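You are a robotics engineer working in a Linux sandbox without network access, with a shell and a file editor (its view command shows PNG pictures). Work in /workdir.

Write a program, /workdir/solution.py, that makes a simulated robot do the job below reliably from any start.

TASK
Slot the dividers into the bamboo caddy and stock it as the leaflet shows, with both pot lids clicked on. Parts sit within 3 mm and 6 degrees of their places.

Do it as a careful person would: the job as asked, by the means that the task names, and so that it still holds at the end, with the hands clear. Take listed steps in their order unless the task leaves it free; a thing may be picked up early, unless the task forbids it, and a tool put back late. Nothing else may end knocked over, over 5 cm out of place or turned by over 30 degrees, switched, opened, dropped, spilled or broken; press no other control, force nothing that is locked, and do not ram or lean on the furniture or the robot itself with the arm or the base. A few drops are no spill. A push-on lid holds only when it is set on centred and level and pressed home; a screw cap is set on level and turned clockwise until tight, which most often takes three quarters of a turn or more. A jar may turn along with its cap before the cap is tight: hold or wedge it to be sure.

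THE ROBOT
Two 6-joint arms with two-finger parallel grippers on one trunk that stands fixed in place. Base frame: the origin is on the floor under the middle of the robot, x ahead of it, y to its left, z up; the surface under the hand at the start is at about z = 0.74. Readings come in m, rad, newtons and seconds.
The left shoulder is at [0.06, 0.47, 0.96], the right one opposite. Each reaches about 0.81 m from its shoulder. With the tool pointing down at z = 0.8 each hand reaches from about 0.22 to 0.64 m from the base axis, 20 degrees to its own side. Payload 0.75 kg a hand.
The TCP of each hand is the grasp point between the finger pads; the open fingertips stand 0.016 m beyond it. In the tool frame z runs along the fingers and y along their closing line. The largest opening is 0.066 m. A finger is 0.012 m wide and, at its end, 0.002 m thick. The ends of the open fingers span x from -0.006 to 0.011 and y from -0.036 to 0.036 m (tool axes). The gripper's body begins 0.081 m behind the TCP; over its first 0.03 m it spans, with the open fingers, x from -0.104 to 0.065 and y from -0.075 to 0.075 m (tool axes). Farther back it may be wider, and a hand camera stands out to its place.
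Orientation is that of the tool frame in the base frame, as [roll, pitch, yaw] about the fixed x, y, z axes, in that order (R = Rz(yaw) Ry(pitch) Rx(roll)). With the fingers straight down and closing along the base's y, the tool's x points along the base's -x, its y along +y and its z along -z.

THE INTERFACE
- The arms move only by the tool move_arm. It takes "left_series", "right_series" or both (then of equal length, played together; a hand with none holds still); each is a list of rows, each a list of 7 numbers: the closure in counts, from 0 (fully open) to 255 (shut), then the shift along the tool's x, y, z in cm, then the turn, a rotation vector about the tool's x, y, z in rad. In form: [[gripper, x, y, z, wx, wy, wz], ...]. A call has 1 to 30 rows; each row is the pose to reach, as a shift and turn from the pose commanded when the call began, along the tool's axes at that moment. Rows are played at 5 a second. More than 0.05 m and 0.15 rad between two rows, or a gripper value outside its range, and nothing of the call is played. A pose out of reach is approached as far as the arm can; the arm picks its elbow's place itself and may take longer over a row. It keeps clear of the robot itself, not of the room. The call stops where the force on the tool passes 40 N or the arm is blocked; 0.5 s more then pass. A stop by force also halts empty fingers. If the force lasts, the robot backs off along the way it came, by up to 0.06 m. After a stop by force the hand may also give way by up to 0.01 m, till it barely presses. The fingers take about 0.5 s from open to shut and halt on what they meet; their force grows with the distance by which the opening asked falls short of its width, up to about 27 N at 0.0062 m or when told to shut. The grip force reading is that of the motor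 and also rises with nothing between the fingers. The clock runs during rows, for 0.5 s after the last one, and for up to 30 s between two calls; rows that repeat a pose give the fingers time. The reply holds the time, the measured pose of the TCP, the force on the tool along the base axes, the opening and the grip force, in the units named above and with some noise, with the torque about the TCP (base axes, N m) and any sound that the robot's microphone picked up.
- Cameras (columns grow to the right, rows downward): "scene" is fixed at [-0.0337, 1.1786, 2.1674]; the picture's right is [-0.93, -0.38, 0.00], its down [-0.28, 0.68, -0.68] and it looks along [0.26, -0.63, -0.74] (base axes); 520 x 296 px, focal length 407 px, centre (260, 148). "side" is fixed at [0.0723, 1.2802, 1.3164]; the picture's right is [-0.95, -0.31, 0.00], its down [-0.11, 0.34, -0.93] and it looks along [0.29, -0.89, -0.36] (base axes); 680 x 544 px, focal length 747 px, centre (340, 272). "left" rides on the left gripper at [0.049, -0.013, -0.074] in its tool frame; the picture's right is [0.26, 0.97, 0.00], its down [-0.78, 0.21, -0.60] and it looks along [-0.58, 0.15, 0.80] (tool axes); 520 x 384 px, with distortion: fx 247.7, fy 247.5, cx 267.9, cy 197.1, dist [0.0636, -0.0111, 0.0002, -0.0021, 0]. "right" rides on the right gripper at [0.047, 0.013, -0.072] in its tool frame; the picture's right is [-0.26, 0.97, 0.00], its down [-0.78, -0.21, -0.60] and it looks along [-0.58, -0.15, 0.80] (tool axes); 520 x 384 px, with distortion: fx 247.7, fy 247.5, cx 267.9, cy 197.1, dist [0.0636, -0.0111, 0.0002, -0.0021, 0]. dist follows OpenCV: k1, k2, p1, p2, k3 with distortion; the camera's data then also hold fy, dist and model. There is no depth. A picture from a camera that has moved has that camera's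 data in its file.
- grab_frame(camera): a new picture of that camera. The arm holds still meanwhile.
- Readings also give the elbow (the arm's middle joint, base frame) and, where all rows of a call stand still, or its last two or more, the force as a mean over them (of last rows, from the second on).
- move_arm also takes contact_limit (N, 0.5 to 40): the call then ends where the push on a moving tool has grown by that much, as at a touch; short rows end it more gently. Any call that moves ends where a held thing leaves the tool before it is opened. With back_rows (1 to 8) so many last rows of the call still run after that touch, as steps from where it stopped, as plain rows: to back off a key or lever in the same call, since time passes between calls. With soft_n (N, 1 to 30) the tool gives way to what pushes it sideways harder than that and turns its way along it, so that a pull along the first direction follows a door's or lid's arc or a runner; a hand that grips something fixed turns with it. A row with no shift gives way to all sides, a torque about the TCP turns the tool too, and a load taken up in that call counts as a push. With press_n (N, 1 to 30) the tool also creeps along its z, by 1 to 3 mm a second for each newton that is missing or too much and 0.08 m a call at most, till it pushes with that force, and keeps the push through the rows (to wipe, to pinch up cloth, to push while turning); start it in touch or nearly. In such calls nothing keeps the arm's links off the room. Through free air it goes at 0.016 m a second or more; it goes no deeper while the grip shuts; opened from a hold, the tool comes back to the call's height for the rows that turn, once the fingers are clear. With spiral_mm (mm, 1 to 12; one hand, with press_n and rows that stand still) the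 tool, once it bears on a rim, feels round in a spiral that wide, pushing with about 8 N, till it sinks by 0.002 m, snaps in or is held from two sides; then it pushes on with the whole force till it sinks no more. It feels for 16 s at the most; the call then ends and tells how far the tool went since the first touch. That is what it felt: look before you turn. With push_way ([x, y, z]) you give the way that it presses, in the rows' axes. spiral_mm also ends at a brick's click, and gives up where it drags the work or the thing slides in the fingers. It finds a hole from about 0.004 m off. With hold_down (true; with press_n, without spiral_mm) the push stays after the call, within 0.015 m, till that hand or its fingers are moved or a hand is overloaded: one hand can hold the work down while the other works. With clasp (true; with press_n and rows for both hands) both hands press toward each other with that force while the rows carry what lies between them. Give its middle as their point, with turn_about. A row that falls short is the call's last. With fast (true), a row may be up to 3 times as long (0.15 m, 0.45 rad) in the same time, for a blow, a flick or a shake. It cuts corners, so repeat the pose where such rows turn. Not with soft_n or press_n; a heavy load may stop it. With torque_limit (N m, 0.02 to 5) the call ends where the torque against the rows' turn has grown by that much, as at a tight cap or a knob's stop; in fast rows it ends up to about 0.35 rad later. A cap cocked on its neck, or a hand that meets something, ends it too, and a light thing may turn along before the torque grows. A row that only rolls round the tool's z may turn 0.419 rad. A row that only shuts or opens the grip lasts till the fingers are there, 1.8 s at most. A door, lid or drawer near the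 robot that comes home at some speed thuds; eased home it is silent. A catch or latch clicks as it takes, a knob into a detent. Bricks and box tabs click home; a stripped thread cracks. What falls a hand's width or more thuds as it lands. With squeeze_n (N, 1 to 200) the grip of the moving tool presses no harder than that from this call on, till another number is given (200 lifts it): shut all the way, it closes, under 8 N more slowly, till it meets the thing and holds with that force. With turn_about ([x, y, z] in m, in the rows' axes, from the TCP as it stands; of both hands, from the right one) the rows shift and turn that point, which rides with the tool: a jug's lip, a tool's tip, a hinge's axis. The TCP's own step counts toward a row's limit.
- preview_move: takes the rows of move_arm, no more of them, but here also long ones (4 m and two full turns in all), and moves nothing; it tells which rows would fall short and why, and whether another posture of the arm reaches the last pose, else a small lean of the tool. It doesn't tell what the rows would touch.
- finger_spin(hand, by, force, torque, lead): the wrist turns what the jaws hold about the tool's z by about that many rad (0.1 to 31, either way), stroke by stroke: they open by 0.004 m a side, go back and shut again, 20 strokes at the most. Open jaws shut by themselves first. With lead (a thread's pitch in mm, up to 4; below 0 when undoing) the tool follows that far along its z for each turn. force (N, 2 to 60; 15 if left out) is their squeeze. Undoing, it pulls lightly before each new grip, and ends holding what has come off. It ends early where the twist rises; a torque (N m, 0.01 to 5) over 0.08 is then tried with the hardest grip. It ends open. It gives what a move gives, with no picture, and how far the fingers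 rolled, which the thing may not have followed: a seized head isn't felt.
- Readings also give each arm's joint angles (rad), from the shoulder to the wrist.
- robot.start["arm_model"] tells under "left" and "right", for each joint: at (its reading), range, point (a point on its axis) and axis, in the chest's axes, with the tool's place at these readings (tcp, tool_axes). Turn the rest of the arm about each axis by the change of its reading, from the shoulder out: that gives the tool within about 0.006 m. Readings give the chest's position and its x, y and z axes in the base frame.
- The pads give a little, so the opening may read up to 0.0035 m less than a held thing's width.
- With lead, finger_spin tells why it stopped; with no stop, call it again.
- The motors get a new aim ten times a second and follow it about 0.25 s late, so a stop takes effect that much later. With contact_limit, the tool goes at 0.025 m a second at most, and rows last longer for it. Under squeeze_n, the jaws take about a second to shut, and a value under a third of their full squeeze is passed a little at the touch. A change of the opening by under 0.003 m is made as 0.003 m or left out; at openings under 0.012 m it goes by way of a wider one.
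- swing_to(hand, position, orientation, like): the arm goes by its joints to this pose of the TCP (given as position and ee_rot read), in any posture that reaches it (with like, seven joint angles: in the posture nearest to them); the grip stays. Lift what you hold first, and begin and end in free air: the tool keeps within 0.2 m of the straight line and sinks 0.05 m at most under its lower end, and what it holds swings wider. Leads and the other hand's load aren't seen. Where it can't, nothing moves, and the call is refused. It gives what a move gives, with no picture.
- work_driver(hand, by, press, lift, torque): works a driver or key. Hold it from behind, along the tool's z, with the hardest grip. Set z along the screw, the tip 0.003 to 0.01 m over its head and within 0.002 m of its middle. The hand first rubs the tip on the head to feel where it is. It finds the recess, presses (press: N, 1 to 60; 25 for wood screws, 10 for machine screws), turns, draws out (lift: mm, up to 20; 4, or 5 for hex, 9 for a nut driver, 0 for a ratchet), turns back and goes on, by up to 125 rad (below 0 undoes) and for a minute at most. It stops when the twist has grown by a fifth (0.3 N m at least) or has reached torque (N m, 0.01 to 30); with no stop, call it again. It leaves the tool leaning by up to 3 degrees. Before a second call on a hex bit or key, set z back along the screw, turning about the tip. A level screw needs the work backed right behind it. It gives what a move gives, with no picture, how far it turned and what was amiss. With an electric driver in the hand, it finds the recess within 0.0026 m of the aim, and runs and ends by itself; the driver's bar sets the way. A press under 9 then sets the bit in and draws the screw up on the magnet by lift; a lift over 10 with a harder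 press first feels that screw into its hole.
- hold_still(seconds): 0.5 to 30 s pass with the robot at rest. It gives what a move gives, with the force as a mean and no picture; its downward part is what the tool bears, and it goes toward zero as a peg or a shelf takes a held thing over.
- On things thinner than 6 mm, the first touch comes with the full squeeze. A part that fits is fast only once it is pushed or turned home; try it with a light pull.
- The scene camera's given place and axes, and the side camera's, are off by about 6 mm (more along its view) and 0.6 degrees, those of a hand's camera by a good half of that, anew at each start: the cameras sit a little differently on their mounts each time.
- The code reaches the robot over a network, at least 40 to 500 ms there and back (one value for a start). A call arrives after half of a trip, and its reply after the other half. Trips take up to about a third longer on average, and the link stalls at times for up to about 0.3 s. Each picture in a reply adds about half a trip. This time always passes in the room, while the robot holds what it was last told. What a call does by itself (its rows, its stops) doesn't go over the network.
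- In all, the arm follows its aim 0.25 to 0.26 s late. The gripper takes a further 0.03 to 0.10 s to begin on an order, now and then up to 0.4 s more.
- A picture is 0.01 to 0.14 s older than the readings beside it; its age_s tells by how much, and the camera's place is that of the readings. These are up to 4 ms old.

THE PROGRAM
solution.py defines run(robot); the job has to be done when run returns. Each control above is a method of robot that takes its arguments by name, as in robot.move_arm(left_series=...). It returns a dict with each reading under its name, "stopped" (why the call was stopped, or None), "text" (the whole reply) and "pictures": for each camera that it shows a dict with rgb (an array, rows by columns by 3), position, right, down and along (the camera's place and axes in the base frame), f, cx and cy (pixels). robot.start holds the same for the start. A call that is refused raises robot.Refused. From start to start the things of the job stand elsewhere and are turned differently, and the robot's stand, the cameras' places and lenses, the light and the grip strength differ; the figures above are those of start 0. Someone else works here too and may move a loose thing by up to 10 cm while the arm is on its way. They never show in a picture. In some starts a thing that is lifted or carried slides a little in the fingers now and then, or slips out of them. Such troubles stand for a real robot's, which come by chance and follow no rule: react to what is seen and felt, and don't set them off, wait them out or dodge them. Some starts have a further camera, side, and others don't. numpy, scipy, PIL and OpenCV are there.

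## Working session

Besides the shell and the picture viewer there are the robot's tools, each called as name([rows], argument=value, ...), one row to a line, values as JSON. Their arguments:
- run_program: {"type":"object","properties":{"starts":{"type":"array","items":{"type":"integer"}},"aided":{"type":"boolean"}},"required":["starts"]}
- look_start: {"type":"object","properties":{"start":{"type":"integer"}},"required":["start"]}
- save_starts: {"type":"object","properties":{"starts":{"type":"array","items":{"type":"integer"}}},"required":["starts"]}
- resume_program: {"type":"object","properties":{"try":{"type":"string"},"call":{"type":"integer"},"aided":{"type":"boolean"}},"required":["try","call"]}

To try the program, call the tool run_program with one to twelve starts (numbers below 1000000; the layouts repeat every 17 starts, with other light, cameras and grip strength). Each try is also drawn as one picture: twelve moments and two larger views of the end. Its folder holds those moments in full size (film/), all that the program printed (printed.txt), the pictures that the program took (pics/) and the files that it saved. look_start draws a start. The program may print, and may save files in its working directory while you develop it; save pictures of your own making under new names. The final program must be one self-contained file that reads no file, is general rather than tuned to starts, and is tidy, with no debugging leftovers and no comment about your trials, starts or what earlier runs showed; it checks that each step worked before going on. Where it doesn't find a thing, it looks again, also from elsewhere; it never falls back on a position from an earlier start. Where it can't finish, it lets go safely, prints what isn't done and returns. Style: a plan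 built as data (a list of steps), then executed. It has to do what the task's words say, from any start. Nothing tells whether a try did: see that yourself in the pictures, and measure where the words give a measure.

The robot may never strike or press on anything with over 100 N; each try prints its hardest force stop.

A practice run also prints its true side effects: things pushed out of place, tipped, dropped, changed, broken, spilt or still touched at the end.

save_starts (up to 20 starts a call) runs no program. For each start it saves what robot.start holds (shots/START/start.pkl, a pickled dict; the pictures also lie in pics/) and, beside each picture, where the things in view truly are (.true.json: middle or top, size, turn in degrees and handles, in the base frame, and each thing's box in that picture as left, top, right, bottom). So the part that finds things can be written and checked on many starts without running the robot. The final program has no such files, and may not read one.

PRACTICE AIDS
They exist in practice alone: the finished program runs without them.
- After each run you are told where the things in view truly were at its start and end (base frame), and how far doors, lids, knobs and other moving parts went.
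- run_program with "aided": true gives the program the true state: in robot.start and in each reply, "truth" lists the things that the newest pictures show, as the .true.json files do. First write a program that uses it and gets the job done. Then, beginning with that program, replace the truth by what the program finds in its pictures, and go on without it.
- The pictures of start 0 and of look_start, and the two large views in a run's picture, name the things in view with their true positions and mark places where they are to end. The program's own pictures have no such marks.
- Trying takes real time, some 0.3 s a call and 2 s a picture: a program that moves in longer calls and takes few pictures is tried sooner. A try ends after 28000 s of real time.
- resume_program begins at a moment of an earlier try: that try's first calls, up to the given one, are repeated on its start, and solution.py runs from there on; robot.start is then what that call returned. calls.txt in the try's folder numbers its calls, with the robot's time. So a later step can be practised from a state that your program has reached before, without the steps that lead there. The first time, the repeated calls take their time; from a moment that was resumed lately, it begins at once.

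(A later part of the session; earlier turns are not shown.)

```bash
cd /workdir && cat src/d_search.py
```

```text
# ---------------------------------------------------------- finding things

ON_TABLE = spread(4, 0.2, 0.05, 4)
SEATED = spread(2.5, 1, 0.1, 3)
LYING = spread(1, 0.2, 0.2, 2.5)
PROPPED = spread(1, 1, 2.5, 2.5)
CERTAIN = 0.88
IN_REST = np.array([2 * MM, 0.4 * MM, 0.2 * MM, 2 * DEG, 0.1 * DEG, 0.3 * DEG])
YAW_PERIOD = {"box": 90, "divider": 180, "rest": 180, "caddy": 180}


def coverage(world, view, height):
    """How well a picture shows each cell of the level grid at a height."""
    camera = world.camera(view)
    clear = view.framed.copy()
    for blind in [view.hand] + view.blinds:
        clear &= ~view.outline(blind.shape, inverse(camera) @ world.pose(blind, view), margin=4)
    away = np.dstack([GRID_X, GRID_Y, np.full(GRID_X.shape, height)]) - camera[:3, 3]
    sharpness = np.minimum(0.25 / length(away), 1) ** 3
    return view.from_above(clear, camera, height) * (away @ camera[:3, Z] > 0.03) * sharpness


def colour_layers(world, colour, views, heights):
    """For each cell of the level grid at each height, how far the pictures agree that it has the colour."""
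    layers = np.zeros((2,) + GRID_X.shape + (len(heights),), np.float32)
    for view in views:
        likeness = view.likeness(colour)
        for level, height in enumerate(TABLE_Z + heights):
            weight = coverage(world, view, height)
            layers[..., level] += (view.from_above(likeness, world.camera(view), height) - 0.4) * weight, weight
    return layers[0] / (layers[1] + 0.03)


def rim_scores(world, shape, views):
    """For each cell of the level grid, how clearly the pictures show a pot's round rim about it."""
    height, lines, weights = TABLE_Z + RIM * MM, 0, 0.03
    for view in views:
        laid = view.from_above(tones(view.rgb)[..., 0], world.camera(view), height, fine=3)
        slope = cv2.Scharr(laid, -1, 1, 0) + 1j * cv2.Scharr(laid, -1, 0, 1)
        line = (slope ** 2 / (np.abs(slope) ** 2 + 1)).reshape(len(GRID_X), 3, -1, 3).mean((1, 3))
        weight = coverage(world, view, height)
        lines, weights = lines + line * weight, weights + weight
    steps = np.arange(-7, 8) * GRID
    spoke = steps + 1j * steps[:, None]
    ring = np.exp(-0.5 * ((np.abs(spoke) - shape.high[X] + MM) / (2 * MM)) ** 2)
    ring = ring / ring.sum() * np.exp(2j * np.angle(spoke))
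    return sum(cv2.filter2D(part(lines / weights), -1, part(ring)) for part in (np.real, np.imag))


def stencil(world, thing, heights, yaw):
    """Weights that count a thing's cross sections for it and the band round them against it."""
    parts = world.riders(thing) if thing.kind == "rest" else []
    cells = int(max(part.shape.radius for part in parts + [thing]) / GRID) + 6
    steps = np.arange(-cells, cells + 1) * GRID
    points = np.stack(np.meshgrid(steps, steps, heights), -1) @ about(Z, yaw)[:3, :3]
    gap = np.min([thing.shape.distance(points)] + [p.shape.distance(place(inverse(p.base), points)) for p in parts], 0)
    if thing.kind == "caddy":
        gap = (np.abs(points[..., :2]) - thing.shape.high[:2]).max(-1)
    inside, band = np.clip(0.5 - gap / GRID, 0, 1), (gap > 4 * MM) & (gap < 16 * MM)
    if thing.kind == "leaflet":
        beside, behind = np.abs(points[..., X]) - thing.shape.high[X], points[..., Y] - thing.shape.low[Y]
        inside = (beside < 0) * (behind > 0) * np.exp(-behind / 0.15)
        band = ((np.abs(behind - 0.01) < 0.03) & (beside < 0.05) & (inside == 0)) * np.where(beside > 0, 2, 1)
    return (inside / inside.sum() - band / band.sum()).astype(np.float32)


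def shape_scores(world, thing, views):
    """For each cell of the level grid, how well a thing's colour fills its shape there, and at which yaw."""
    top = 0.042 if thing.kind == "rest" and world.riders(thing) else min(thing.shape.height, 0.09)
    heights = top * np.array([0.2, 0.45, 0.7, 0.92])
    yaws = np.arange(0, YAW_PERIOD.get(thing.kind, 1), 4 if thing.shape.radius > 0.05 else 10) * DEG
    if thing.kind == "leaflet":
        heights, yaws = np.zeros(1), np.arange(-130, -50, 3) * DEG
    layers, scores = colour_layers(world, thing.colour, views, heights), []
    for yaw in yaws:
        weights = stencil(world, thing, heights, yaw)
        rim = len(weights) // 2
        scores.append(cv2.matchTemplate(np.pad(layers, ((rim, rim), (rim, rim), (0, 0))), weights, cv2.TM_CCORR))
    return np.max(scores, 0), yaws[np.argmax(scores, 0)]


def candidates(world, thing, views, around=None, reach=np.inf):
    """Free poses on the table at which the pictures may show a thing, the best first."""
    if thing.colour == "black":
        scores, yaws = rim_scores(world, thing.shape, views), np.zeros(GRID_X.shape)
    else:
        scores, yaws = shape_scores(world, thing, views)
    cells = np.dstack([GRID_X, GRID_Y, np.full(GRID_X.shape, TABLE_Z)])
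    free = length(cells[..., :2] - (0 if around is None else around[:2])) < reach
    free &= GRID_X > (0.55 if thing.kind == "leaflet" else 0.17)
    for other in world.found():
        if other.carrier is None:
            free &= (np.abs(place(inverse(world.pose(other)), cells)[..., :2]) > other.shape.high[:2] + 0.008).any(-1)
    for _ in range(4):
        cell = np.unravel_index((scores * free).argmax(), scores.shape)
        if scores[cell] * free[cell] < 0.08:
            return
        yield on_table(GRID_X[cell], GRID_Y[cell], yaws[cell])
        free &= length(cells - cells[cell]) > 0.025


def resemblance(seen, rgb):
    """How much some tones look like a colour, in light or in shade; from 0 to 1."""
    expected = tones(rgb)
    brighter = seen[..., 0] - expected[..., 0]
    return np.exp(-0.2 * (hue_gap(seen, expected, 0.025) + (brighter / np.where(brighter > 0, 0.17, 0.3)) ** 2))


def unexplained(world, colour, view, points):
    """How much more a picture looks like a colour or a label at some points than like what is known there.

    Gives that, and how well it sees the points.
    """
    camera, poses = world.camera(view), world.scene(view)
    pixels = np.stack(np.meshgrid(*[np.arange(0, n, 2) for n in view.size]), -1)
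    depth, known = Edges.render(view.rays(pixels.reshape(-1, 2)), poses, camera[Z, :3])
    seen = tones(cv2.GaussianBlur(view.rgb, (0, 0), 0.8)[::2, ::2])
    vote = (np.max([resemblance(seen, 0.85 * np.array(COLOURS[own])) for own in (colour, "white")], 0)
            - resemblance(seen, known.reshape(seen.shape)))
    usable = view.framed.copy()
    for leaflet in (thing for thing in poses if thing.kind == "leaflet"):
        usable &= ~view.outline(leaflet.shape, poses[leaflet], margin=4)
    depth = np.minimum(depth, 9).reshape(seen.shape[:2]) * usable[::2, ::2]
    points = place(inverse(camera), points)
    image = view.sample(np.dstack([vote, depth]), view.project(points) / 2)
    return image[..., 0], (image[..., 1] > np.maximum(points[..., Z] - 2 * MM, 0.03)) / length(points) ** 2


class Traces:
    """Where in the space over the table, within reach of a spot, the pictures agree on a lost thing's colour."""

    def __init__(self, world, thing, views, around, reach):
        self.thing, self.chance = thing, np.random.default_rng(len(views))
        self.points = thing.shape.skin(thing.shape.radius / 6) - thing.shape.middle
        self.low = np.append(np.clip(around[:2] - reach, (0.15, -0.7), (0.7, 0.6)), TABLE_Z - 2 * GRID)
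        high = np.append(np.clip(around[:2] + reach, (0.25, -0.6), (0.8, 0.7)), TABLE_Z + 0.14)
        size = ((high - self.low) / GRID).astype(int)
        self.cells = self.low + GRID * np.column_stack(combinations(*map(np.arange, size)))
        votes, weights = -1, 8
        for view in views:
            vote, weight = unexplained(world, thing.colour, view, self.cells.reshape(size[0], -1, 3))
            votes, weights = votes + vote * weight, weights + weight
        self.volume = np.where(self.cells[:, Z] < TABLE_Z - MM, -1, (votes / weights).ravel()).reshape(size)

    def worth(self, middles):
        """How much of the traces the thing covers, for poses of its middle; the lower the better."""
        spots = np.moveaxis(place(middles, self.points) - self.low, -1, 0) / GRID
        return map_coordinates(self.volume, spots, order=1, cval=-0.3).mean(-1) - middles[..., Z, 3]

    def best_fits(self, odds, lean=None):
        """Poses of the thing's middle, the best first: lying on the table at a lean, or in any attitude."""
        middles = frame(self.chance.choice(self.cells, 4000, p=odds), Rotation.random(4000, self.chance).as_rotvec())
        freedom = np.repeat([1, 2 / self.thing.shape.radius], 3)
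        if lean is not None:
            height = TABLE_Z - place(about(X, lean), self.points)[:, Z].min()
            middles = frame(middles[:, :3, 3] * (1, 1, 0) + (0, 0, height)) @ about(Z, yaw_of(middles)) @ about(X, lean)
            freedom *= (1, 1, 0, 0, 0, 1)
        for stride in np.geomspace(6 * MM, MM, 25):
            middles = middles[np.argsort(-self.worth(middles))[:20]]
            steps = stride * freedom * self.chance.normal(size=(30, 20, 6)) * (self.chance.random((30, 20, 6)) < 0.5)
            spots = middles[:, :3, 3]
            tried = np.concatenate([[middles], frame(spots) @ nudge(steps) @ frame(-spots) @ middles])
            middles = tried[self.worth(tried).argmax(0), np.arange(20)]
        return middles

    def guesses(self):
        """Rough poses and their doubts, for the three strongest traces in turn."""
        shape, lid = self.thing.shape, self.thing.kind == "lid"
        strength, foot = gaussian_filter(np.maximum(self.volume, 1e-3), 2).ravel() ** 4, frame(-shape.middle)
        for _ in range(3):
            odds = strength * (length(self.cells - self.cells[strength.argmax()]) < shape.radius + 0.015)
            strength, odds = strength - odds, odds / odds.sum()
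            for lean, ways in ((0, 1), (130, 6) if lid else (90, 2), (180, 1)):
                middle = self.best_fits(odds, lean * DEG)[0]
                for turn in np.arange(ways) * 2 * np.pi / ways:
                    yield middle @ frame(turn=turn * middle[Z, :3]) @ foot, LYING
            first, *others = self.best_fits(odds)
            for middle in [first] + [other for other in others if abs(other[:3, Z] @ first[:3, Z]) < 0.9][:1]:
                for pose in sorted(middle @ about(X, np.array([0, np.pi])) @ foot, key=lean_of):
                    yield pose, PROPPED


def guess(world, thing, views):
    """Take the best candidate for a large thing as it is."""
    thing.base = None
    for pose in itertools.islice(candidates(world, thing, views), 1):
        world.put(thing, pose, ON_TABLE)


def clearest(world, things, views):
    """The pictures that show some things, those first that show most of them from nearest."""
    def worth(view):
        share = np.mean([world.shows(view, thing, thing.shape.points[::3])[1].mean() for thing in things])
        return share / length(world.camera(view)[:3, 3] - world.pose(things[0])[:3, 3])
    worths = np.array([worth(view) for view in views])
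    return [views[i] for i in np.argsort(-worths) if worths[i] > 0.25]


def colouring(world, thing, view):
    """How well a thing's faces have their colours in a picture."""
    pixels, visible = world.shows(view, thing, thing.shape.skin(4 * MM))
    _, expected = Edges.render(view.rays(pixels[visible]), world.scene(view), world.camera(view)[Z, :3])
    return resemblance(tones(view.sample(view.rgb, pixels[None])[0, visible]), expected).sum() / max(1, visible.sum())


def top_heaviness(world, thing, views):
    """From -1 to 1, how much more detail shows at a thing's top, with its print or mouth, than at its foot."""
    points, detail, counts = thing.shape.skin(2 * MM), 1e-3, 1
    ends = np.array([points[:, Z] > 0.7 * thing.shape.height, points[:, Z] < 0.3 * thing.shape.height])
    for view in views:
        pixels, visible = world.shows(view, thing, points)
        inner = cv2.erode(view.outline(thing.shape, world.scene(view)[thing], 0).astype(np.uint8), np.ones((7, 7)))
        visible &= view.sample(inner, pixels[None])[0] > 0.99
        busy = np.abs(cv2.Laplacian(cv2.GaussianBlur(tones(view.rgb)[..., 0], (0, 0), 1), -1))
        detail += (ends & visible) @ view.sample(busy, pixels[None])[0]
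        counts += (ends & visible).sum(1)
    top, foot = detail / counts
    return (top - foot) / (top + foot)


def oddness(world, thing, views):
    """What speaks against a thing's pose: wrong colours, hovering or sinking in, leaning, the wrong end up."""
    pose, others = world.pose(thing), [other for other in world.found() if other is not thing]
    odd = max(0, 0.35 - np.mean([colouring(world, thing, view) for view in views])) + 0.05 * lean_of(pose) / np.pi
    if thing.carrier is None and thing.kind in GRIPS:
        odd += max(0, abs(clearance(world, pose[None], thing.shape.skin(4 * MM), others)[0]) - 3 * MM) / 0.03
    if thing.kind in ("box", "pot") and lean_of(pose) > 60 * DEG:
        odd += 0.15 * (top_heaviness(world, thing, views) < 0)
    return odd


def try_pose(world, thing, views, pose, doubt, carrier):
    """Fit a thing, with whatever it carries, from a pose. Gives how well the pictures bear that out."""
    period = YAW_PERIOD.get(thing.kind, 1) * DEG
    world.put(thing, pose @ about(Z, period * np.round((yaw_of(thing.last) - yaw_of(pose)) / period)), doubt, carrier)
    group = [thing] + world.riders(thing)
    views = clearest(world, group, views)[:5]
    if len(views) < 2:
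        return 0
    supports = [np.mean(list(world.measure(view, group).values()) or [0]) for view in views]
    return (np.mean(supports) + np.median(supports)) / 2 - oddness(world, thing, views) - 0.05 * (doubt is PROPPED)


def identify(world, thing, views, guesses, enough=0.5):
    """Believe the guess (pose, doubt and carrier) that is borne out best, if any is well enough."""
    start = best = None, None, world.state, world.cov
    for pose, doubt, carrier in guesses:
        world.state, world.cov = world.state.copy(), world.cov.copy()
        score = try_pose(world, thing, views, pose, doubt, carrier)
        if score > enough:
            best, enough = (thing.base, thing.carrier, world.state, world.cov), score
        thing.base, thing.carrier, world.state, world.cov = start
        if score > CERTAIN:
            break
    thing.base, thing.carrier, world.state, world.cov = best
    return best is not start


def standing(world, thing, views, around=None, reach=np.inf):
    """Guesses for a thing that stands on the table."""
    return ((pose, ON_TABLE, None) for pose in candidates(world, thing, views, around, reach))


def aligned(world, thing, views, pose, doubt):
    """A rough pose, shifted by up to several times a doubt to where the edges suit all pictures at once."""
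    world.put(thing, pose, doubt)
    views = clearest(world, [thing], views)[:5]
    for size in (5, 4, 3, 2, 1):
        wider = size ** 2 * world.cov[thing.slot, thing.slot]
        edges = [Edges(view, thing, world.scene(view), world.camera(view)[Z, :3], wider) for view in views]
        thing.base = thing.base @ nudge(best_guess(edges, wider))
    return thing.base


def anywhere(world, thing, views, seats, reach):
    """Guesses for a lost thing, within reach of where it was: in one of some seats, standing, or fallen."""
    around = thing.last[:3, 3]
    for carrier, seat in seats:
        if length((world.place_on(carrier, seat)[:3, 3] - around)[:2]) < reach:
            yield world.place_on(carrier, seat), SEATED, carrier
    yield from standing(world, thing, views, around, reach)
    if thing.kind in GRIPS:
        for pose, doubt in Traces(world, thing, views, around, reach).guesses():
            yield aligned(world, thing, views, pose, doubt), doubt, None


def calibrate(world, caddy, views):
    """Learn both arms' errors from pictures of the caddy; the second pass starts from the first one's result."""
    fresh = world.cov.copy()
    for doubt in (spread(15, 0.3, 0.05, 4), spread(8, 0.3, 0.05, 2)):
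        world.cov = fresh.copy()
        world.put(caddy, world.pose(caddy), doubt)
        supports = {side: [0] for side in SIDES}
        for view in clearest(world, [caddy], views):
            supports[view.side].append(world.measure(view, [caddy]).get(caddy, 0))
    return all(np.sum(np.array(own) > 0.6) >= 3 for own in supports.values())


def surface_tones(world, thing, points, normals, views):
    """The tones that each picture shows at points on a thing's surface, and how well it sees them."""
    seen, weights = [], []
    for view in views:
        pixels, visible = world.shows(view, thing, points)
        away = (inverse(world.pose(thing, view)) @ world.camera(view))[:3, 3] - points
        seen.append(tones(view.sample(view.rgb, pixels[None])[0]))
        weights.append(visible * np.maximum((unit(away) * normals).sum(1) - 0.15, 0) / length(away))
    return np.array(seen), np.array(weights)


def plate_ahead(world, caddy, views):
    """Evidence that the caddy's dark plate, not plain bamboo, is on its -y side; below zero for +y."""
    x, side, z = combinations(np.arange(-30, 31, 6), (-1, 1), (20, 24, 30, 34))
    points = np.column_stack([x, 58.5 * side, z]) * MM
    seen, weights = surface_tones(world, caddy, points, np.outer(side, (0, 1, 0)), views)
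    plate_like = np.clip((0.3 - seen[..., 2] - seen[..., 1] / 2) / 0.25, -1, 1)
    return (weights * plate_like * -side).sum() / len(points)
```

```bash
cd /workdir && cat src/f_planning.py; cat dev/footer.py
```

```text
# ---------------------------------------------------------------- planning

@dataclass(frozen=True)
class Grip:
    """How a kind of thing is held; lengths are in mm."""
    width: float
    squeeze: float   # N
    headings: int    # how many ways round the fingers can take it
    depths: tuple    # of the fingertips under the thing's top, the best first
    body: tuple      # x, z, roll in degrees and width of the spots where it may be pinched once it has fallen
    offsets: tuple = (0,)  # of the fingertips from the thing's middle
    drops: tuple = (0,)    # how far it may slide down its compartment where the fingers have no room to follow
    skews: tuple = (0,)    # degrees by which the fingers may be off square, to fetch it nearer


WAIST = (0, 15, 0, 40), (0, 30, 0, 40)
GRIPS = {"divider": Grip(5, 200, 2, (13, 10), ((35, 18, 0, 5), (35, 18, 90, 36)), (-24, 24)),
         "bottle": Grip(23, 15, 24, (16.5,), ((0, 18, 0, 38), (0, 34, 0, 38), (0, 50, 0, 38))),
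         "box": Grip(40, 7, 4, (13, 10, 7.5), WAIST, (0, -9, 9), (0, 9, 18), (0, -14, 14, -28, 28)),
         "pot": Grip(40, 12, 24, (14, 10), WAIST, drops=(0, 9, 18)),
         "lid": Grip(16, 200, 24, (13.5,), ((0, 10.5, 0, 41),)),
         "closed pot": Grip(16, 200, 24, (13.5,), WAIST)}
TILTS = np.array([0, 12, 22, 30, 37, 44, 50, 56]) * DEG
FINGERTIP = np.array([(-6, 0, 16), (9, 0, 16)]) * MM
CAMERA_AXIS = np.array([-0.6, 0, 0.8])
FREE_VIEW = np.array([0, -0.35])  # the way from a camera to the middle of what the fingers leave free
LONGEST_REACH = 0.585  # from the shoulder to the wrist
RISE = 0.1
ROOMY = 0.04
DETOUR = 2
PICK_PLAY, RELEASE_PLAY = 10 * MM, 4 * MM
TOPPLED = 25 * DEG
MEETING = frame((0.36, 0, 1.0))
ATTITUDES = frame(turn=Rotation.random(2500, np.random.default_rng(0)).as_rotvec())
STAND_OFF, WITHDRAWN = 0.035, 0.1


def hand_points(opening):
    points = fingers(round(opening / MM)).skin(4 * MM)
    points = points[(points[:, Z] > -0.02) | (np.arange(len(points)) % 4 == 0)]
    return np.concatenate([points, HAND_BODY.skin(16 * MM)])


def obstacles(world, side):
    """What a hand has to keep clear of."""
    return [thing for thing in world.found() if thing.carrier != side] + world.blinds(side)


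def shaft(world, side):
    """A hand at all the heights where the other one would meet it, as either goes straight up or down."""
    return [part for rise in np.linspace(-0.18, 0.18, 11)
            for part in hand_parts(along(Z, rise) @ world.tool(side), world.openings[side])]


def clearance(world, poses, points, things):
    """For each pose of some points, how far they keep from the table and some things, up to ROOMY."""
    spots = place(poses, points)
    gaps = np.minimum(spots[..., Z].min(-1) - TABLE_Z, ROOMY)
    owners, spots = np.repeat(np.arange(len(poses)), len(points)), spots.reshape(-1, 3)
    for thing in things:
        pose = world.pose(thing)
        corners = place(pose, thing.shape.corners)
        near = np.flatnonzero(spots[:, Z] < corners[:, Z].max() + ROOMY)
        for axis in (X, Y):
            own = spots[near, axis]
            near = near[(own > corners[:, axis].min() - ROOMY) & (own < corners[:, axis].max() + ROOMY)]
        np.minimum.at(gaps, owners[near], thing.shape.distance(place(inverse(pose), spots[near])))
    return gaps


def strain(joints):
    """What a posture costs: more with a nearly straight elbow or wrist, endless beyond the joints' range."""
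    straight = np.maximum((63, 32) - joints[..., [2, 4]] / DEG, 0) / (13, 17)
    return np.where(((joints > JOINT_LOW) & (joints < JOINT_HIGH)).all(-1), (straight ** 2).sum(-1), np.inf)


def grasps(thing):
    """Tool poses in a thing's frame, by heading and manner, and what each manner costs. The fingers close level."""
    grip = GRIPS[thing.kind]
    heading, tilt, spin, depth, offset = combinations(turns_of(thing), TILTS, (0, np.pi),
                                                      np.array(grip.depths) * MM, np.array(grip.offsets) * MM)
    turn = tool_turn(0, tilt, spin)
    over_tip = -place(turn, FINGERTIP)[..., Z].min(-1)
    holds = (about(Z, heading) @ along(X, offset - (over_tip - depth / 2) * np.tan(tilt))
             @ along(Z, thing.shape.height - depth + over_tip) @ turn)
    cost = (tilt / (35 * DEG)) ** 2 + (depth.max() - depth) / (5 * MM) + np.abs(offset) / (30 * MM)
    return holds.reshape(grip.headings, -1, 4, 4), cost.reshape(grip.headings, -1)


def pinches(thing):
    """Tool poses in a thing's frame that take its body from any side, its widths there, and what each costs."""
    body = np.array(GRIPS[thing.kind].body) * (MM, MM, DEG, MM)
    spins = (0,) if thing.kind in ROUND else (0, np.pi)
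    spot, heading, swing, spin, depth = combinations(range(len(body)), turns_of(thing), np.arange(24) * 15 * DEG,
                                                     spins, np.array([4, 8, 12]) * MM)
    x, z, roll, width = body[spot].T
    holds = (about(Z, heading) @ along(X, x) @ along(Z, z) @ about(X, roll) @ about(Y, swing) @ about(Z, spin)
             @ frame(-FINGERTIP.mean(0)) @ along(Z, depth))
    off_centre = np.abs(z - 0.4 * thing.shape.height) / (20 * MM)
    return holds, width, np.abs(depth - 8 * MM) / (10 * MM) + off_centre + np.maximum(-holds[:, Z, Z], 0)


def width_across(thing, hold):
    """How wide a thing's top is between the fingers, for a tool pose in its frame."""
    return GRIPS[thing.kind].width * MM * (1 if thing.kind in ROUND else np.abs(hold[:2, Y]).sum())


def squared_up(thing, hold, opening):
    """A tool pose in a thing's frame, as it is once the pads have centred it and, by the opening, lie flat on it."""
    skewed = thing.kind == "box" and opening > (GRIPS["box"].width + 1.5) * MM
    closing = unit(hold[:3, Y] * (1, 1, 0)) if skewed or thing.kind in ROUND else unit(np.round(0.75 * hold[:3, Y]))
    spot = hold[:3, 3]
    centred = spot - closing * (closing @ (spot - thing.shape.middle))
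    return frame(centred, np.cross(hold[:3, Y], closing)) @ frame(-spot) @ hold


def lead_in(world, thing, grasp, height, back=0.0):
    """The tool on its way to a grasp: from above, square to the closing line, or over the top of a thing in a hand."""
    pose = world.pose(thing)
    up, closing = pose[:3, Z] if thing.carrier in SIDES else np.eye(3)[Z], (pose @ grasp)[:3, Y]
    return frame(height * unit(up - closing * (closing @ up))) @ pose @ grasp @ along(Z, -back)


def neighbours(world, side, thing):
    """What stands round a thing that a hand takes or puts down."""
    return [other for other in world.found() + world.blinds(side)[:1] if other not in [thing] + world.riders(thing)]


def effort(world, side, tools, opening, thing):
    """What it costs a hand to come straight down to each of some poses, and its joints there."""
    joints = world.joints_for(side, tools)
    above = world.joints_for(side, along(Z, RISE) @ tools)
    cost = (strain(joints) + strain(above)) / 2
    cost[np.abs(above - joints).max(-1) > 1] = np.inf
    possible = np.isfinite(cost)
    gap = clearance(world, tools[possible], hand_points(opening), neighbours(world, side, thing)) / MM
    cost[possible] += np.where(gap > 0, (np.maximum(7 - gap, 0) / 3.5) ** 2 + (20 - np.minimum(gap, 20)) / 40, np.inf)
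    return cost, joints


def leaving(world, side, tools, thing):
    """What it costs a hand to let go of a thing at each of some poses, its joints there, and the drop."""
    grip = GRIPS[thing.kind]
    drops = np.array(grip.drops) * MM
    costs, joints = effort(world, side, along(Z, drops) @ tools[..., None, :, :], grip.width * MM + RELEASE_PLAY, thing)
    costs += drops / (7 * MM)
    return costs.min(-1), joints[..., 0, :], drops[costs.argmin(-1)]


def picks(world, thing, pose):
    """For each hand, the cost and the joints of each grasp of a thing that stands at a pose."""
    holds, awkward = grasps(thing)
    ways = {side: effort(world, side, pose @ holds, GRIPS[thing.kind].width * MM + PICK_PLAY, thing) for side in SIDES}
    return {side: (cost + awkward / 2, joints) for side, (cost, joints) in ways.items()}


def puts(world, thing, pose):
    """For each hand, the cost and the joints of each grasp with which it may leave a thing at a pose."""
    holds, awkward = grasps(thing)
    ways = {side: leaving(world, side, pose @ holds, thing) for side in SIDES}
    return {side: (cost + awkward / 2, joints) for side, (cost, joints, _) in ways.items()}


def cheapest(ways):
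    return min(cost.min() for cost, _ in ways.values())


@dataclass
class Transfer:
    """One pick and place: the thing ends at its target, turned about its own axis by turn."""
    cost: float
    side: str = None
    grasp: np.ndarray = None
    turn: float = 0.0
    stopover: tuple = None   # carrier and pose in it, where the thing can't go straight to its place


def turns_of(thing):
    return np.arange(GRIPS[thing.kind].headings) * 2 * np.pi / GRIPS[thing.kind].headings


def transfer(thing, picking, putting):
    """The best pair of a pick and a put, with any turn at the target that the thing's symmetry allows."""
    holds, best = grasps(thing)[0], Transfer(np.inf)
    for side, (k, turn) in itertools.product(SIDES, enumerate(turns_of(thing))):
        (first, start), (last, end) = picking[side], (np.roll(part, -k, 0) for part in putting[side])
        lean = lean_of(forward(side, (start + end) / 2) @ inverse(holds))
        cost = (first + last + 0.1 * np.abs(end - start).max(-1)
                + np.where(lean < TOPPLED, (lean / (20 * DEG)) ** 2, np.inf))
        pick = np.unravel_index(cost.argmin(), cost.shape)
        if cost[pick] < best.cost:
            best = Transfer(cost[pick], side, holds[pick], turn)
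    return best


def free_slots(world, divider):
    """Places for a divider in the other rest's empty slots, midway or shifted along them, as rest and pose in it."""
    others = [other for other in world.found() if other is not divider]
    for rest in (other for other in others if other.kind == "rest" and other is not divider.carrier):
        rows = (0,) if rest.shape is LONG_REST else (-REST_PITCH, 0, REST_PITCH)
        for share, y in itertools.product((0, -0.5, 0.5), rows):
            slot = frame((share * rest.shape.high[X], y * MM, REST_FLOOR * MM))
            if clearance(world, (along(Z, 6 * MM) @ world.place_on(rest, slot))[None], divider.shape.points,
                         [other for other in others if other is not rest])[0] > 10 * MM:
                yield rest, slot


def stopovers(world, thing):
    """Free places to put a thing down on its way, as carrier and pose in it: slots of the rests, or the table."""
    if thing.kind == "divider":
        return list(free_slots(world, thing))
    x, y = combinations(np.arange(0.24, 0.6, 0.01), np.arange(-0.45, 0.45, 0.01))
    on_top = (np.column_stack([x, y, np.ones(len(x))]) @ world.table.T).max(1) < -0.02
    x, y = x[on_top], y[on_top]
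    spots = np.column_stack([x, y, np.full(len(x), TABLE_Z + 8 * MM)])
    room = np.min([other.shape.distance(place(inverse(world.pose(other)), spots))
                   for other in world.found() if other is not thing], 0)
    far = np.hypot(x - SHOULDER[X], np.abs(y) + SHOULDER[Y]) - 2 * np.minimum(room, 0.06) + (room < 0.034)
    places = []
    while len(places) < 8 and far.min(initial=1) < 1:
        best = far.argmin()
        places.append(best)
        far += length(spots - spots[best]) < 0.05
    yaws = (0, 30, 60) if thing.kind == "box" else (0,)
    return [(None, on_table(x[i], y[i], yaw * DEG)) for i in places for yaw in yaws]


def plan_transfer(world, thing, target):
    """The first pick and place of the best way to a target; None if there is none."""
    skews = {skew: picks(world, thing, world.pose(thing) @ about(Z, skew))
             for skew in np.array(GRIPS[thing.kind].skews) * DEG}
    skew = min(skews, key=lambda skew: cheapest(skews[skew]) + (2 * DETOUR + abs(skew) / (14 * DEG) if skew else 0))
    picking, putting = skews[skew], puts(world, thing, target)
    best = Transfer(np.inf) if skew else transfer(thing, picking, putting)
    for stopover in stopovers(world, thing):
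        if best.cost <= DETOUR + 1.5 * (cheapest(picking) + cheapest(putting)) + 0.5:
            break
        pose = world.place_on(*stopover)
        onward = DETOUR + transfer(thing, picks(world, thing, pose), putting).cost
        if onward < best.cost:
            way = transfer(thing, picking, puts(world, thing, pose))
            way.cost, way.stopover = way.cost + onward, stopover
            best = min(best, way, key=lambda way: way.cost)
    if not np.isfinite(best.cost):
        return None
    best.grasp, best.turn = about(Z, skew) @ best.grasp, best.turn - skew
    return best


def meeting_cost(side, tools):
    """What some poses cost a hand that meets the other one: it keeps to its own side, and its camera looks down."""
    wrist = (tools[..., :3, 3] - HAND * tools[..., :3, Z]) * (1, SIDES[side], 1)
    near, far = (backward(side, tools @ along(Z, -back)) for back in (0, WITHDRAWN))
    possible = (wrist > (0.17, 0.06, 0.97)).all(-1) & (wrist[..., X] < 0.45) & (np.abs(near - far).max(-1) < 0.7)
    return np.where(possible, strain(near) + strain(far) + 2 + 2 * tools[..., Z, :3] @ CAMERA_AXIS, np.inf)


def onward_costs(world, side, thing, target):
    """For each grasp, what it costs a hand to leave a thing at its target or at a stop on the way."""
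    holds, awkward = grasps(thing)
    poses = [target] + [world.place_on(*stopover) for stopover in stopovers(world, thing)[:6]]
    return awkward + np.min([leaving(world, side, pose @ holds, thing)[0].min(0) + DETOUR * (pose is not target)
                             for pose in poses], 0)


def plan_handover(world, giver, thing, hold, width, onward):
    """What it costs to pass a thing to the other hand, the pose to offer it in, and that hand's grasp."""
    holds, cost = grasps(thing)[0].reshape(-1, 4, 4), onward.ravel()
    apart = np.isfinite(cost) & (holds[:, :3, Z] @ hold[:3, Z] < 0.25)
    holds, cost = holds[apart], cost[apart]
    body, tips = hand_parts(MEETING @ hold, width + PICK_PLAY)
    points, bulk = hand_points(GRIPS[thing.kind].width * MM + PICK_PLAY), HAND_BODY.skin(16 * MM)
    for own, theirs, least in ((points, tips, 2 * MM), (points, body, 10 * MM), (bulk, tips, 10 * MM)):
        gap = np.min([clearance(world, MEETING @ along(Z, up) @ holds, own, [theirs]) for up in (0, STAND_OFF)], 0)
        cost = cost + np.where(gap > least, 3 * least / np.maximum(gap, least), np.inf)
    offers = MEETING @ ATTITUDES @ frame(-thing.shape.middle)
    giving = meeting_cost(giver, offers @ hold)
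    offer, grasp = combinations(np.argsort(giving)[:500], np.argsort(cost)[:120])
    total = giving[offer] + cost[grasp] + meeting_cost(OTHER[giver], offers[offer] @ holds[grasp])
    best = total.argmin()
    return total[best], offers[offer[best]], holds[grasp[best]]


def plan_rescue(world, thing, target):
    """The hand, the pinch and its width with which a fallen thing is best taken to be passed on; or None."""
    holds, widths, awkward = pinches(thing)
    tools = along(Z, 4 * MM) @ world.pose(thing) @ holds   # the fingertips may touch the table
    slant = np.pi - lean_of(tools)
    awkward = awkward + np.where(slant < 60 * DEG, (slant / (45 * DEG)) ** 2 + (tools[:, Z, Y] / 0.35) ** 2, np.inf)
    best, least = None, np.inf
    for side in SIDES:
        cost, onward = awkward.copy(), onward_costs(world, OTHER[side], thing, target)
        for width in set(widths):
            own = np.isfinite(cost) & (widths == width)
            cost[own] += effort(world, side, tools[own], width + PICK_PLAY, thing)[0]
        for i in np.argsort(cost)[[0, 1, 3, 7, 15, 31]]:
            if cost[i] + onward.min() < least:
                total = cost[i] + plan_handover(world, side, thing, holds[i], widths[i], onward)[0]
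                if total < least:
                    best, least = (side, holds[i], widths[i]), total
    return best


def release_cost(world, thing, poses):
    """What it costs to put a thing down at each of some poses, held as it is, and the drops."""
    costs, joints, drops = leaving(world, thing.carrier, poses @ inverse(world.local(thing)), thing)
    return costs + np.abs(joints - world.joints[thing.carrier]).max(-1), drops


def release_opening(world, thing, least):
    """The opening that leaves the fingers as far from a held thing as from its neighbours."""
    side, openings = thing.carrier, least + np.arange(RELEASE_PLAY, 0.018, 2 * MM)
    gaps = [clearance(world, world.tool(side)[None], hand_points(opening), neighbours(world, side, thing))[0]
            for opening in openings]
    return openings[np.minimum(gaps, (openings - least) / 2).argmax()]


def plan_release(world, thing):
    """The easiest free place to stand a thing that is in a hand, as carrier and pose in it; or None."""
    places = [(carrier, spot @ about(Z, turn)) for carrier, spot in stopovers(world, thing) for turn in turns_of(thing)]
    if not places:
        return None
    costs, _ = release_cost(world, thing, np.array([world.place_on(*where) for where in places]))
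    return places[costs.argmin()] if np.isfinite(costs.min()) else None


def lifted(side, tool, rises):
    """Poses at some heights straight over a tool's, but drawn in where the arm would be stretched straight."""
    tools = along(Z, rises) @ tool
    wrist = tool[:3, 3] - HAND * tool[:3, Z] - shoulder_of(side)
    limit = np.sqrt(max(LONGEST_REACH, length(wrist) + 3 * MM) ** 2 - (wrist[Z] + rises) ** 2)
    tools[..., :2, 3] -= np.multiply.outer(np.maximum(length(wrist[:2]) - limit, 0), unit(wrist[:2]))
    return tools


def raised(world, side, joints, points, height):
    """Joints on the way up till some points that ride with the tool are above a height."""
    tool = world.tool(side, joints)
    rise = height - place(tool, points)[:, Z].min()
    if rise <= 0:
        return joints[None]
    return world.joints_for(side, lifted(side, tool, np.linspace(0, rise, 2 + int(rise / 0.02))[1:]))


def route(world, side, goal, points):
    """A path of joint angles that goes up, across and down, high enough to clear everything."""
    start, best = world.joints[side], (-np.inf, None)
    far = length(np.diff(world.tool(side, np.array([start, goal]))[:, :3, 3], axis=0)[0]) + 0.1 * length(goal - start)
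    wary = far > 0.12 or len(world.found()) < len(world.things)
    for height in (0, 0.82, 0.86, 0.89, 0.92, 0.96, 1.0)[2 * int(wary):]:
        up, down = (raised(world, side, end, points, height) for end in (start, goal))
        across = world.tool(side, np.linspace(up[-1], down[-1], 4 + int(far / 0.015)))
        gap = clearance(world, across, points, obstacles(world, side)).min()
        best = max(best, (gap, [*up, *down[::-1], goal]), key=lambda option: option[0])
        if gap > min(0.03, 0.008 + 0.1 * far):
            break
    return best[1]


def sight(world, spots, eyes, things):
    """For each of some eyes, the share of some spots that none of the things hides."""
    seen = np.ones((len(spots), len(eyes)), bool)
    for thing in things:
        back = inverse(world.pose(thing))
        for own, spot in zip(seen, place(back, spots)):
            own &= thing.shape.cast(spot, place(back, eyes) - spot)[0] > 1
    return seen.mean(0)


def viewpoint(world, arm, spots, distance, azimuth, pitch, lowest=0.0):
    """Joints from which an arm's camera sees some spots past its fingers, about from a given way; or None."""
    heading, tilt, spin, farther = combinations(np.arange(12) * 30 * DEG, np.array([0, 15, 30, 45]) * DEG,
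                                                np.arange(24) * 15 * DEG, (1, 1.15, 1.3, 1.5))
    tools = tool_turn(heading, tilt, spin)
    cameras = tools @ arm.mount
    rays = cameras[:, :3, :3] @ unit(np.append(FREE_VIEW, 1))
    eyes = spots.mean(0) - distance * farther[:, None] * rays
    tools[:, :3, 3] = eyes - cameras[:, :3, 3]
    joints = world.joints_for(arm.side, tools)
    wanted = np.array([np.sin(pitch) * np.cos(azimuth), np.sin(pitch) * np.sin(azimuth), -np.cos(pitch)])
    cost = (length(rays - wanted) + 0.7 * farther + 0.3 * tilt + 0.05 * np.abs(joints - arm.joints).max(1)
            + 0.05 * strain(joints))
    wrists_apart = SIDES[arm.side] * (tools - world.tool(OTHER[arm.side]))[:, Y] @ (0, 0, -HAND, 1)
    cost[(tools[:, X, 3] < 0.17) | (length((tools[:, :3, 3] - shoulder_of(arm.side))[:, :2]) < 0.17)
         | (wrists_apart < 0.2)] = np.inf
    things, points = obstacles(world, arm.side), hand_points(FULL_OPENING)
    possible = np.flatnonzero(np.isfinite(cost))
    ahead = (spots - eyes[:, None]) @ cameras[:, :3, :3]
    framed = (np.abs(ahead[..., :2] / ahead[..., Z:] - FREE_VIEW) < (0.85, 0.33)).all(-1)
    cost[possible] -= 2 * sight(world, spots, eyes[possible], things) + 2 * framed[possible].mean(1)
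    for batch in np.array_split(np.argsort(cost)[:1200], 12):
        hand = place(tools[batch], points)
        good = (np.isfinite(cost[batch]) & (hand[..., Z].min(1) > lowest)
                & (clearance(world, tools[batch], points, things) > 0.025))
        good[good] = clearance(world, tools[batch[good]], points, shaft(world, OTHER[arm.side])) > 0.022
        if not any(thing.kind == "leaflet" for thing in world.found()):
            good &= (hand[..., X] - 0.6 * (hand[..., Z] - TABLE_Z)).max(1) < 0.55
        if good.any():
            return joints[batch[good.argmax()]]
    return None


# ======== dev footer
import pickle,time,traceback,sys,os,builtins
np.set_printoptions(precision=1,suppress=True,linewidth=200,formatter={'float':lambda x:'%.1f'%x})
_log=open('log.txt','w');_S={'n':0,'calls':0,'truth':None,'t':0,'goal':None};_M=[]
def L(*a): builtins.print(*a,file=_log,flush=True)
def print(*a): L('##',*a);builtins.print(str(a[0]).replace('Trying again, as the','T:')[:60])
class _R:
    def __init__(s,r): s.r=r;s.start=r.start;s.Refused=r.Refused
    def __getattr__(s,n):
        def f(**k):
            r=getattr(s.r,n)(**k);_S['calls']+=1;_S['t']=r.get('time',_S['t'])
            if n!='grab_frame': _S['last']=r
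            else:
                _S['truth']=K=r.get('truth')
                for x in (K['things'] if isinstance(K,dict) else K or []): _S.setdefault('all',{})[x['name']]=x
            x=[l for l in r['text'].split('\n') if not any(l.startswith(p) for p in('time','left_','right_','chest','left ','right ','stops so far'))]
            if x and n!='grab_frame': L('   text:',*x)
            return r
        return f
def _f(T): s=step_of(T);return np.r_[s[:3]/MM,s[3:]/DEG]
def _wrap(c,n,after=None,before=None):
    o=getattr(c,n)
    def f(s,*a,**k):
        b=before(s,*a,**k) if before else None
        r=o(s,*a,**k)
        if after: after(s,r,b,*a,**k)
        return r
    setattr(c,n,f)
def _snap(w): return w.state.copy(),w.cov.copy(),[(t.base,t.carrier.name if isinstance(t.carrier,Thing) else t.carrier) for t in w.things],dict(w.joints),dict(w.pictured),[t.name for t in w.things]
_AL={'caddy':'bamboo caddy','shampoo':'mini shampoo','conditioner':'mini conditioner','shower gel':'mini shower gel','lotion':'mini lotion','pad pot':'cotton pad pot','lid':'pot lid','long rest':'slotted rest','short rest':'slotted rest'}
def _true(w,t):
    K=_S['truth'];K=K['things'] if isinstance(K,dict) else K or []
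    n=t.name.rstrip(' 123');c=[k for k in K if k['name']==_AL.get(n,n)];m=place(w.pose(t),t.shape.middle[None])[0]
    if c: k=min(c,key=lambda k:length(k['centre']-m));return k,(m-k['centre'])/MM
def _short(n): return n.replace('divider','d').replace(' ','')
def _saveview(v,b,w):
    _S['n']+=1;os.makedirs('ov',exist_ok=True);d=dict(v.__dict__);d['rgb']=v.rgb.astype(np.float16);d['hand']=_open(v);d['blinds']=[b.base for b in v.blinds]+[w.openings[OTHER[v.side]]]
    pickle.dump((d,b,_snap(w)),open('ov/%03d.pkl'%_S['n'],'wb'))
def _open(v): return 2*np.abs(v.hand.shape.solids[0].corners[0,1])
def _look(j,r,b,arm,*a,**k):
    v=_S['view'];w=j.world;f=_S.get('focus');_saveview(v,b,w);o=[]
    if f and w.knows(f):
        if _S['goal']:
            base,seat=_S['goal'];o+=['| rel',_f(inverse(w.place_on(base,seat))@w.pose(f))]
        if f.carrier in SIDES: o+=['hand',_f(inverse(w.local(f))@f.base)[[0,1,2,4]]*-1]
        x=_true(w,f)
        if x: o+=['| err',x[1],'tilt',x[0]['tilt'],'z',np.array(x[0]['foot_top_z'])/MM-740]
    L('  look',_S['n'],arm.side[0],' '.join('%s=%d'%(_short(t.name),100*x) for t,x in r.items() if t is f or x<.45),*o)
_wrap(Arm,'picture',lambda a,r,b:_S.update(view=r))
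_wrap(Robot,'look',_look,lambda j,*a,**k:_snap(j.world))
def _F(a): return np.array(_S['last'][a.side+'_contact_force']).round().astype(int)
_wrap(Arm,'reach',lambda a,r,b,pose,*x,**k:L('    reach z=%.1f'%((pose[2,3]-TABLE_Z)/MM),np.r_[r[:3]/MM,r[3:]/DEG],'F',_F(a)))
_wrap(Arm,'trim',lambda a,r,b,*x,**k:L('    trim',_S['calls']-b),lambda *a,**k:_S['calls'])
_wrap(Arm,'dip',lambda a,r,b,d,*x,**k:L('    dip %.1f went %.1f'%(d/MM,(b-forward(a.side,a.joints)[2,3])/MM),_F(a)),lambda a,*x,**k:forward(a.side,a.joints)[2,3])
_wrap(Arm,'press',lambda a,r,b,*x,**k:L('    press',len(_M)-b[1],*['%s %s'%((forward(a.side,m[1])[:3,3]-b[0])/MM,m[3]) for m in _M[b[1]:][-3:]]),lambda a,*x,**k:(forward(a.side,a.joints)[:3,3],len(_M)))
_wrap(Arm,'follow',lambda a,r,b,path,pace,learn=True:_M.append((a.side,b,path[-1],a.joints.copy(),a.aim.copy(),a.way.copy(),learn,len(path),pace)),lambda a,*x,**k:a.joints.copy())
_wrap(Arm,'play',lambda a,r,b,*x,**k:_M.append((a.side,a.joints.copy(),a.aim.copy(),_S['last'][a.side+'_contact_force'],_S['last'][a.side+'_moment'])))
def _gap(a,path,pace,learn=True):
    w=a.world;Q=densified(a.side,[a.joints,*path],.015,.08);T=w.tool(a.side,Q);up=along(Z,1.)
    if length(T[:,:3,3]-w.tool(OTHER[a.side])[:3,3]).min()<.4:
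        g=clearance(w,up@T,hand_points(a.opening),hand_parts(up@w.tool(OTHER[a.side]),w.openings[OTHER[a.side]]))/MM;_S['gap']=min(_S.get('gap',99),g.min())
        if g.min()<14: L('    GAP',a.side,'%.0f'%g.min(),'at',g.argmin(),'of',len(g))
    _S['elbow']=min(_S.get('elbow',99),Q[:,2].min()/DEG)
_wrap(Arm,'follow',None,_gap)
_wrap(Arm,'set_fingers',lambda a,r,b,o,*x:o or L('    fingers -> %.1f'%(a.opening/MM),_S['last'][a.side+'_finger_force']))
def _pick0(j,t,side,g,width): _S['focus']=t;_S['goal']=None;L('PICK',t.name,side,'tilt %d'%(lean_of(g@about(X,np.pi))/DEG+.5),'^' if g[2,0]>.01 else 'v',g[:3,3]/MM,'call',_S['calls'],'t',_S['t'])
_wrap(Robot,'pick',None,_pick0)
_wrap(Robot,'hand_over',lambda j,r,b,*a:L('  HANDED call',_S['calls']),lambda j,t,*a:L('HANDOVER',t.name,'call',_S['calls']))
_tp=try_pose
def try_pose(w,t,V,pose,doubt,carrier):
    r=_tp(w,t,V,pose,doubt,carrier)
    if r>.3: L('    guess',_short(t.name),'F' if doubt is PROPPED else 'L' if doubt is LYING else 'S' if carrier else 'T','%d'%(100*r),'lean %d'%(lean_of(w.pose(t))/DEG),place(w.pose(t),t.shape.middle[None])[0]/MM)
    return r
_id=identify
def identify(w,t,V,G,*a):
    if a:
        _S['k']=_S.get('k',0)+1;os.makedirs('fall',exist_ok=True);D=[]
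        for v in V[:12]: d=dict(v.__dict__);d['rgb']=v.rgb.astype(np.float16);d['hand']=_open(v);d['blinds']=[b.base for b in v.blinds]+[w.openings[OTHER[v.side]]];D.append(d)
        K=_S['truth'];pickle.dump((t.name,D,_snap(w),t.last,None,K['things'] if isinstance(K,dict) else K),open('fall/%d.pkl'%_S['k'],'wb'))
    return _id(w,t,V,G,*a)
def _place0(p): t,b,s=p.thing,p.base,p.seat;_S['focus']=t;_S['goal']=b,s;L('PLACE',t.name,b and b.name,s[:3,3]/MM,'call',_S['calls'])
_wrap(Placing,'run',None,_place0)
_wrap(Placing,'let_go',None,lambda p:L('  LETGO drop %d'%(p.drop/MM)))
_wrap(Robot,'search',lambda j,r,b,t,*a:L('  found',j.world.pose(t)[:3,3]/MM,'call',_S['calls']),lambda j,t,*a:L('SEARCH',t.name,'call',_S['calls']))
_wrap(Robot,'survey',lambda j,r,b:L('SURVEY missing',[t.name for t in j.world.things if not j.world.knows(t)],'call',_S['calls']))
_wrap(World,'refit',lambda w,r,b,v,t,s,*a:r>s and L('    refit',_short(t.name),'%d->%d'%(100*s,100*r),_f(inverse(b)@w.local(t))),lambda w,v,t,*a:w.local(t))
_wrap(Robot,'__init__',lambda j,r,b,x:pickle.dump({s:a.mount for s,a in j.arms.items()},open('mounts.pkl','wb')))
def _rep(j,r,b):
    w=j.world;L('INSPECT',r,'call',_S['calls']);A=_S.get('all',{});c=A.get('bamboo caddy');W=[]
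    if c and w.knows(j.robot.caddy):
        y=c['yaw']*DEG+np.clip(wrap(yaw_of(w.pose(j.robot.caddy))-c['yaw']*DEG),-.5*DEG,.5*DEG);C=inverse(on_table(*c['centre'][:2],y))
    for st in dict.fromkeys(PLAN):
        t=j.parts.get(st)
        if t and w.knows(t) and t.kind not in('divider','lid'):
            k=c and A.get(_AL.get(t.name,t.name));e=(place(C,np.array([k['centre']]))[0]/MM-st.place[:3])[:2] if k else np.zeros(2)
            f=_f(inverse(st.seat)@w.local(t));L('   ',t.name,f,'true',e);W.append('%.1f/%.1f'%(length(f[:2]),length(e)))
    builtins.print(r,*W)
_wrap(Job,'inspect',_rep,lambda j:_S.update(focus=None))
_run=run
def run(robot):
    t0=time.time()
    try: _run(_R(robot))
    except Exception: L(traceback.format_exc()[-900:]);builtins.print(traceback.format_exc()[-200:])
    pickle.dump(_M,open('moves.pkl','wb'))
    builtins.print('gap %d elbow %d'%(_S.get('gap',99),_S.get('elbow',99)),'calls',_S['calls'],'clock',_S['t'],'cpu',round(time.process_time()),'wall',round(time.time()-t0))
```

```bash
cd /workdir && wc -l runs/027_start71/log.txt; grep -n -i "pad pot\|^T:\|lid 2" runs/027_start71/log.txt | cut -c1-200 | head -120
```

```text
1239 runs/027_start71/log.txt
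537:PICK pad pot left tilt 30 ^ [-5.5 -1.5 60.9] call 782 t 1709.6
546:PLACE pad pot caddy [76.5 -25.5 8.0] call 799
550:SEARCH pad pot call 801
554:PICK pad pot left tilt 90 ^ [0.0 8.0 13.5] call 812 t 1785.1
563:HANDOVER pad pot call 824
579:PLACE pad pot None [320.0 -160.0 740.0] call 846
590:PICK pad pot left tilt 37 ^ [1.8 6.8 60.4] call 863 t 1925.1
599:PLACE pad pot caddy [76.5 -25.5 8.0] call 876
639:PICK lid 2 left tilt 30 ^ [-5.6 -1.5 31.4] call 936 t 2085.9
648:PLACE lid 2 pad pot [0.0 0.0 51.0] call 950
712:## Trying again, as the lid 2 doesn't go in.
714:PLACE lid 2 pad pot [0.0 0.0 51.0] call 1055
778:## Trying again, as the lid 2 doesn't go in.
780:PLACE lid 2 None [400.0 -50.0 740.0] call 1146
791:PICK lid 2 left tilt 30 ^ [-5.6 -1.5 31.4] call 1162 t 2506.3
800:PLACE lid 2 pad pot [0.0 0.0 51.0] call 1175
866:## Trying again, as the lid 2 doesn't go in.
868:PLACE lid 2 pad pot [0.0 0.0 51.0] call 1266
931:## Trying again, as the lid 2 doesn't go in.
933:PLACE lid 2 pad pot [0.0 0.0 51.0] call 1350
995:## Trying again, as the lid 2 doesn't go in.
997:PLACE lid 2 None [400.0 -50.0 740.0] call 1437
1008:PICK lid 2 left tilt 30 ^ [-5.6 -1.5 31.4] call 1453 t 3018.6
1017:PLACE lid 2 pad pot [0.0 0.0 51.0] call 1466
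1087:## Trying again, as the lid 2 doesn't go in.
1089:PLACE lid 2 pad pot [0.0 0.0 51.0] call 1587
1153:## Trying again, as the lid 2 doesn't go in.
1155:PLACE lid 2 pad pot [0.0 0.0 51.0] call 1698
1225:## Trying again, as the lid 2 doesn't go in.
1228:PLACE lid 2 None [400.0 -50.0 740.0] call 1809
1239:## Not done: pad pot on the caddy, lid on the pad pot
```

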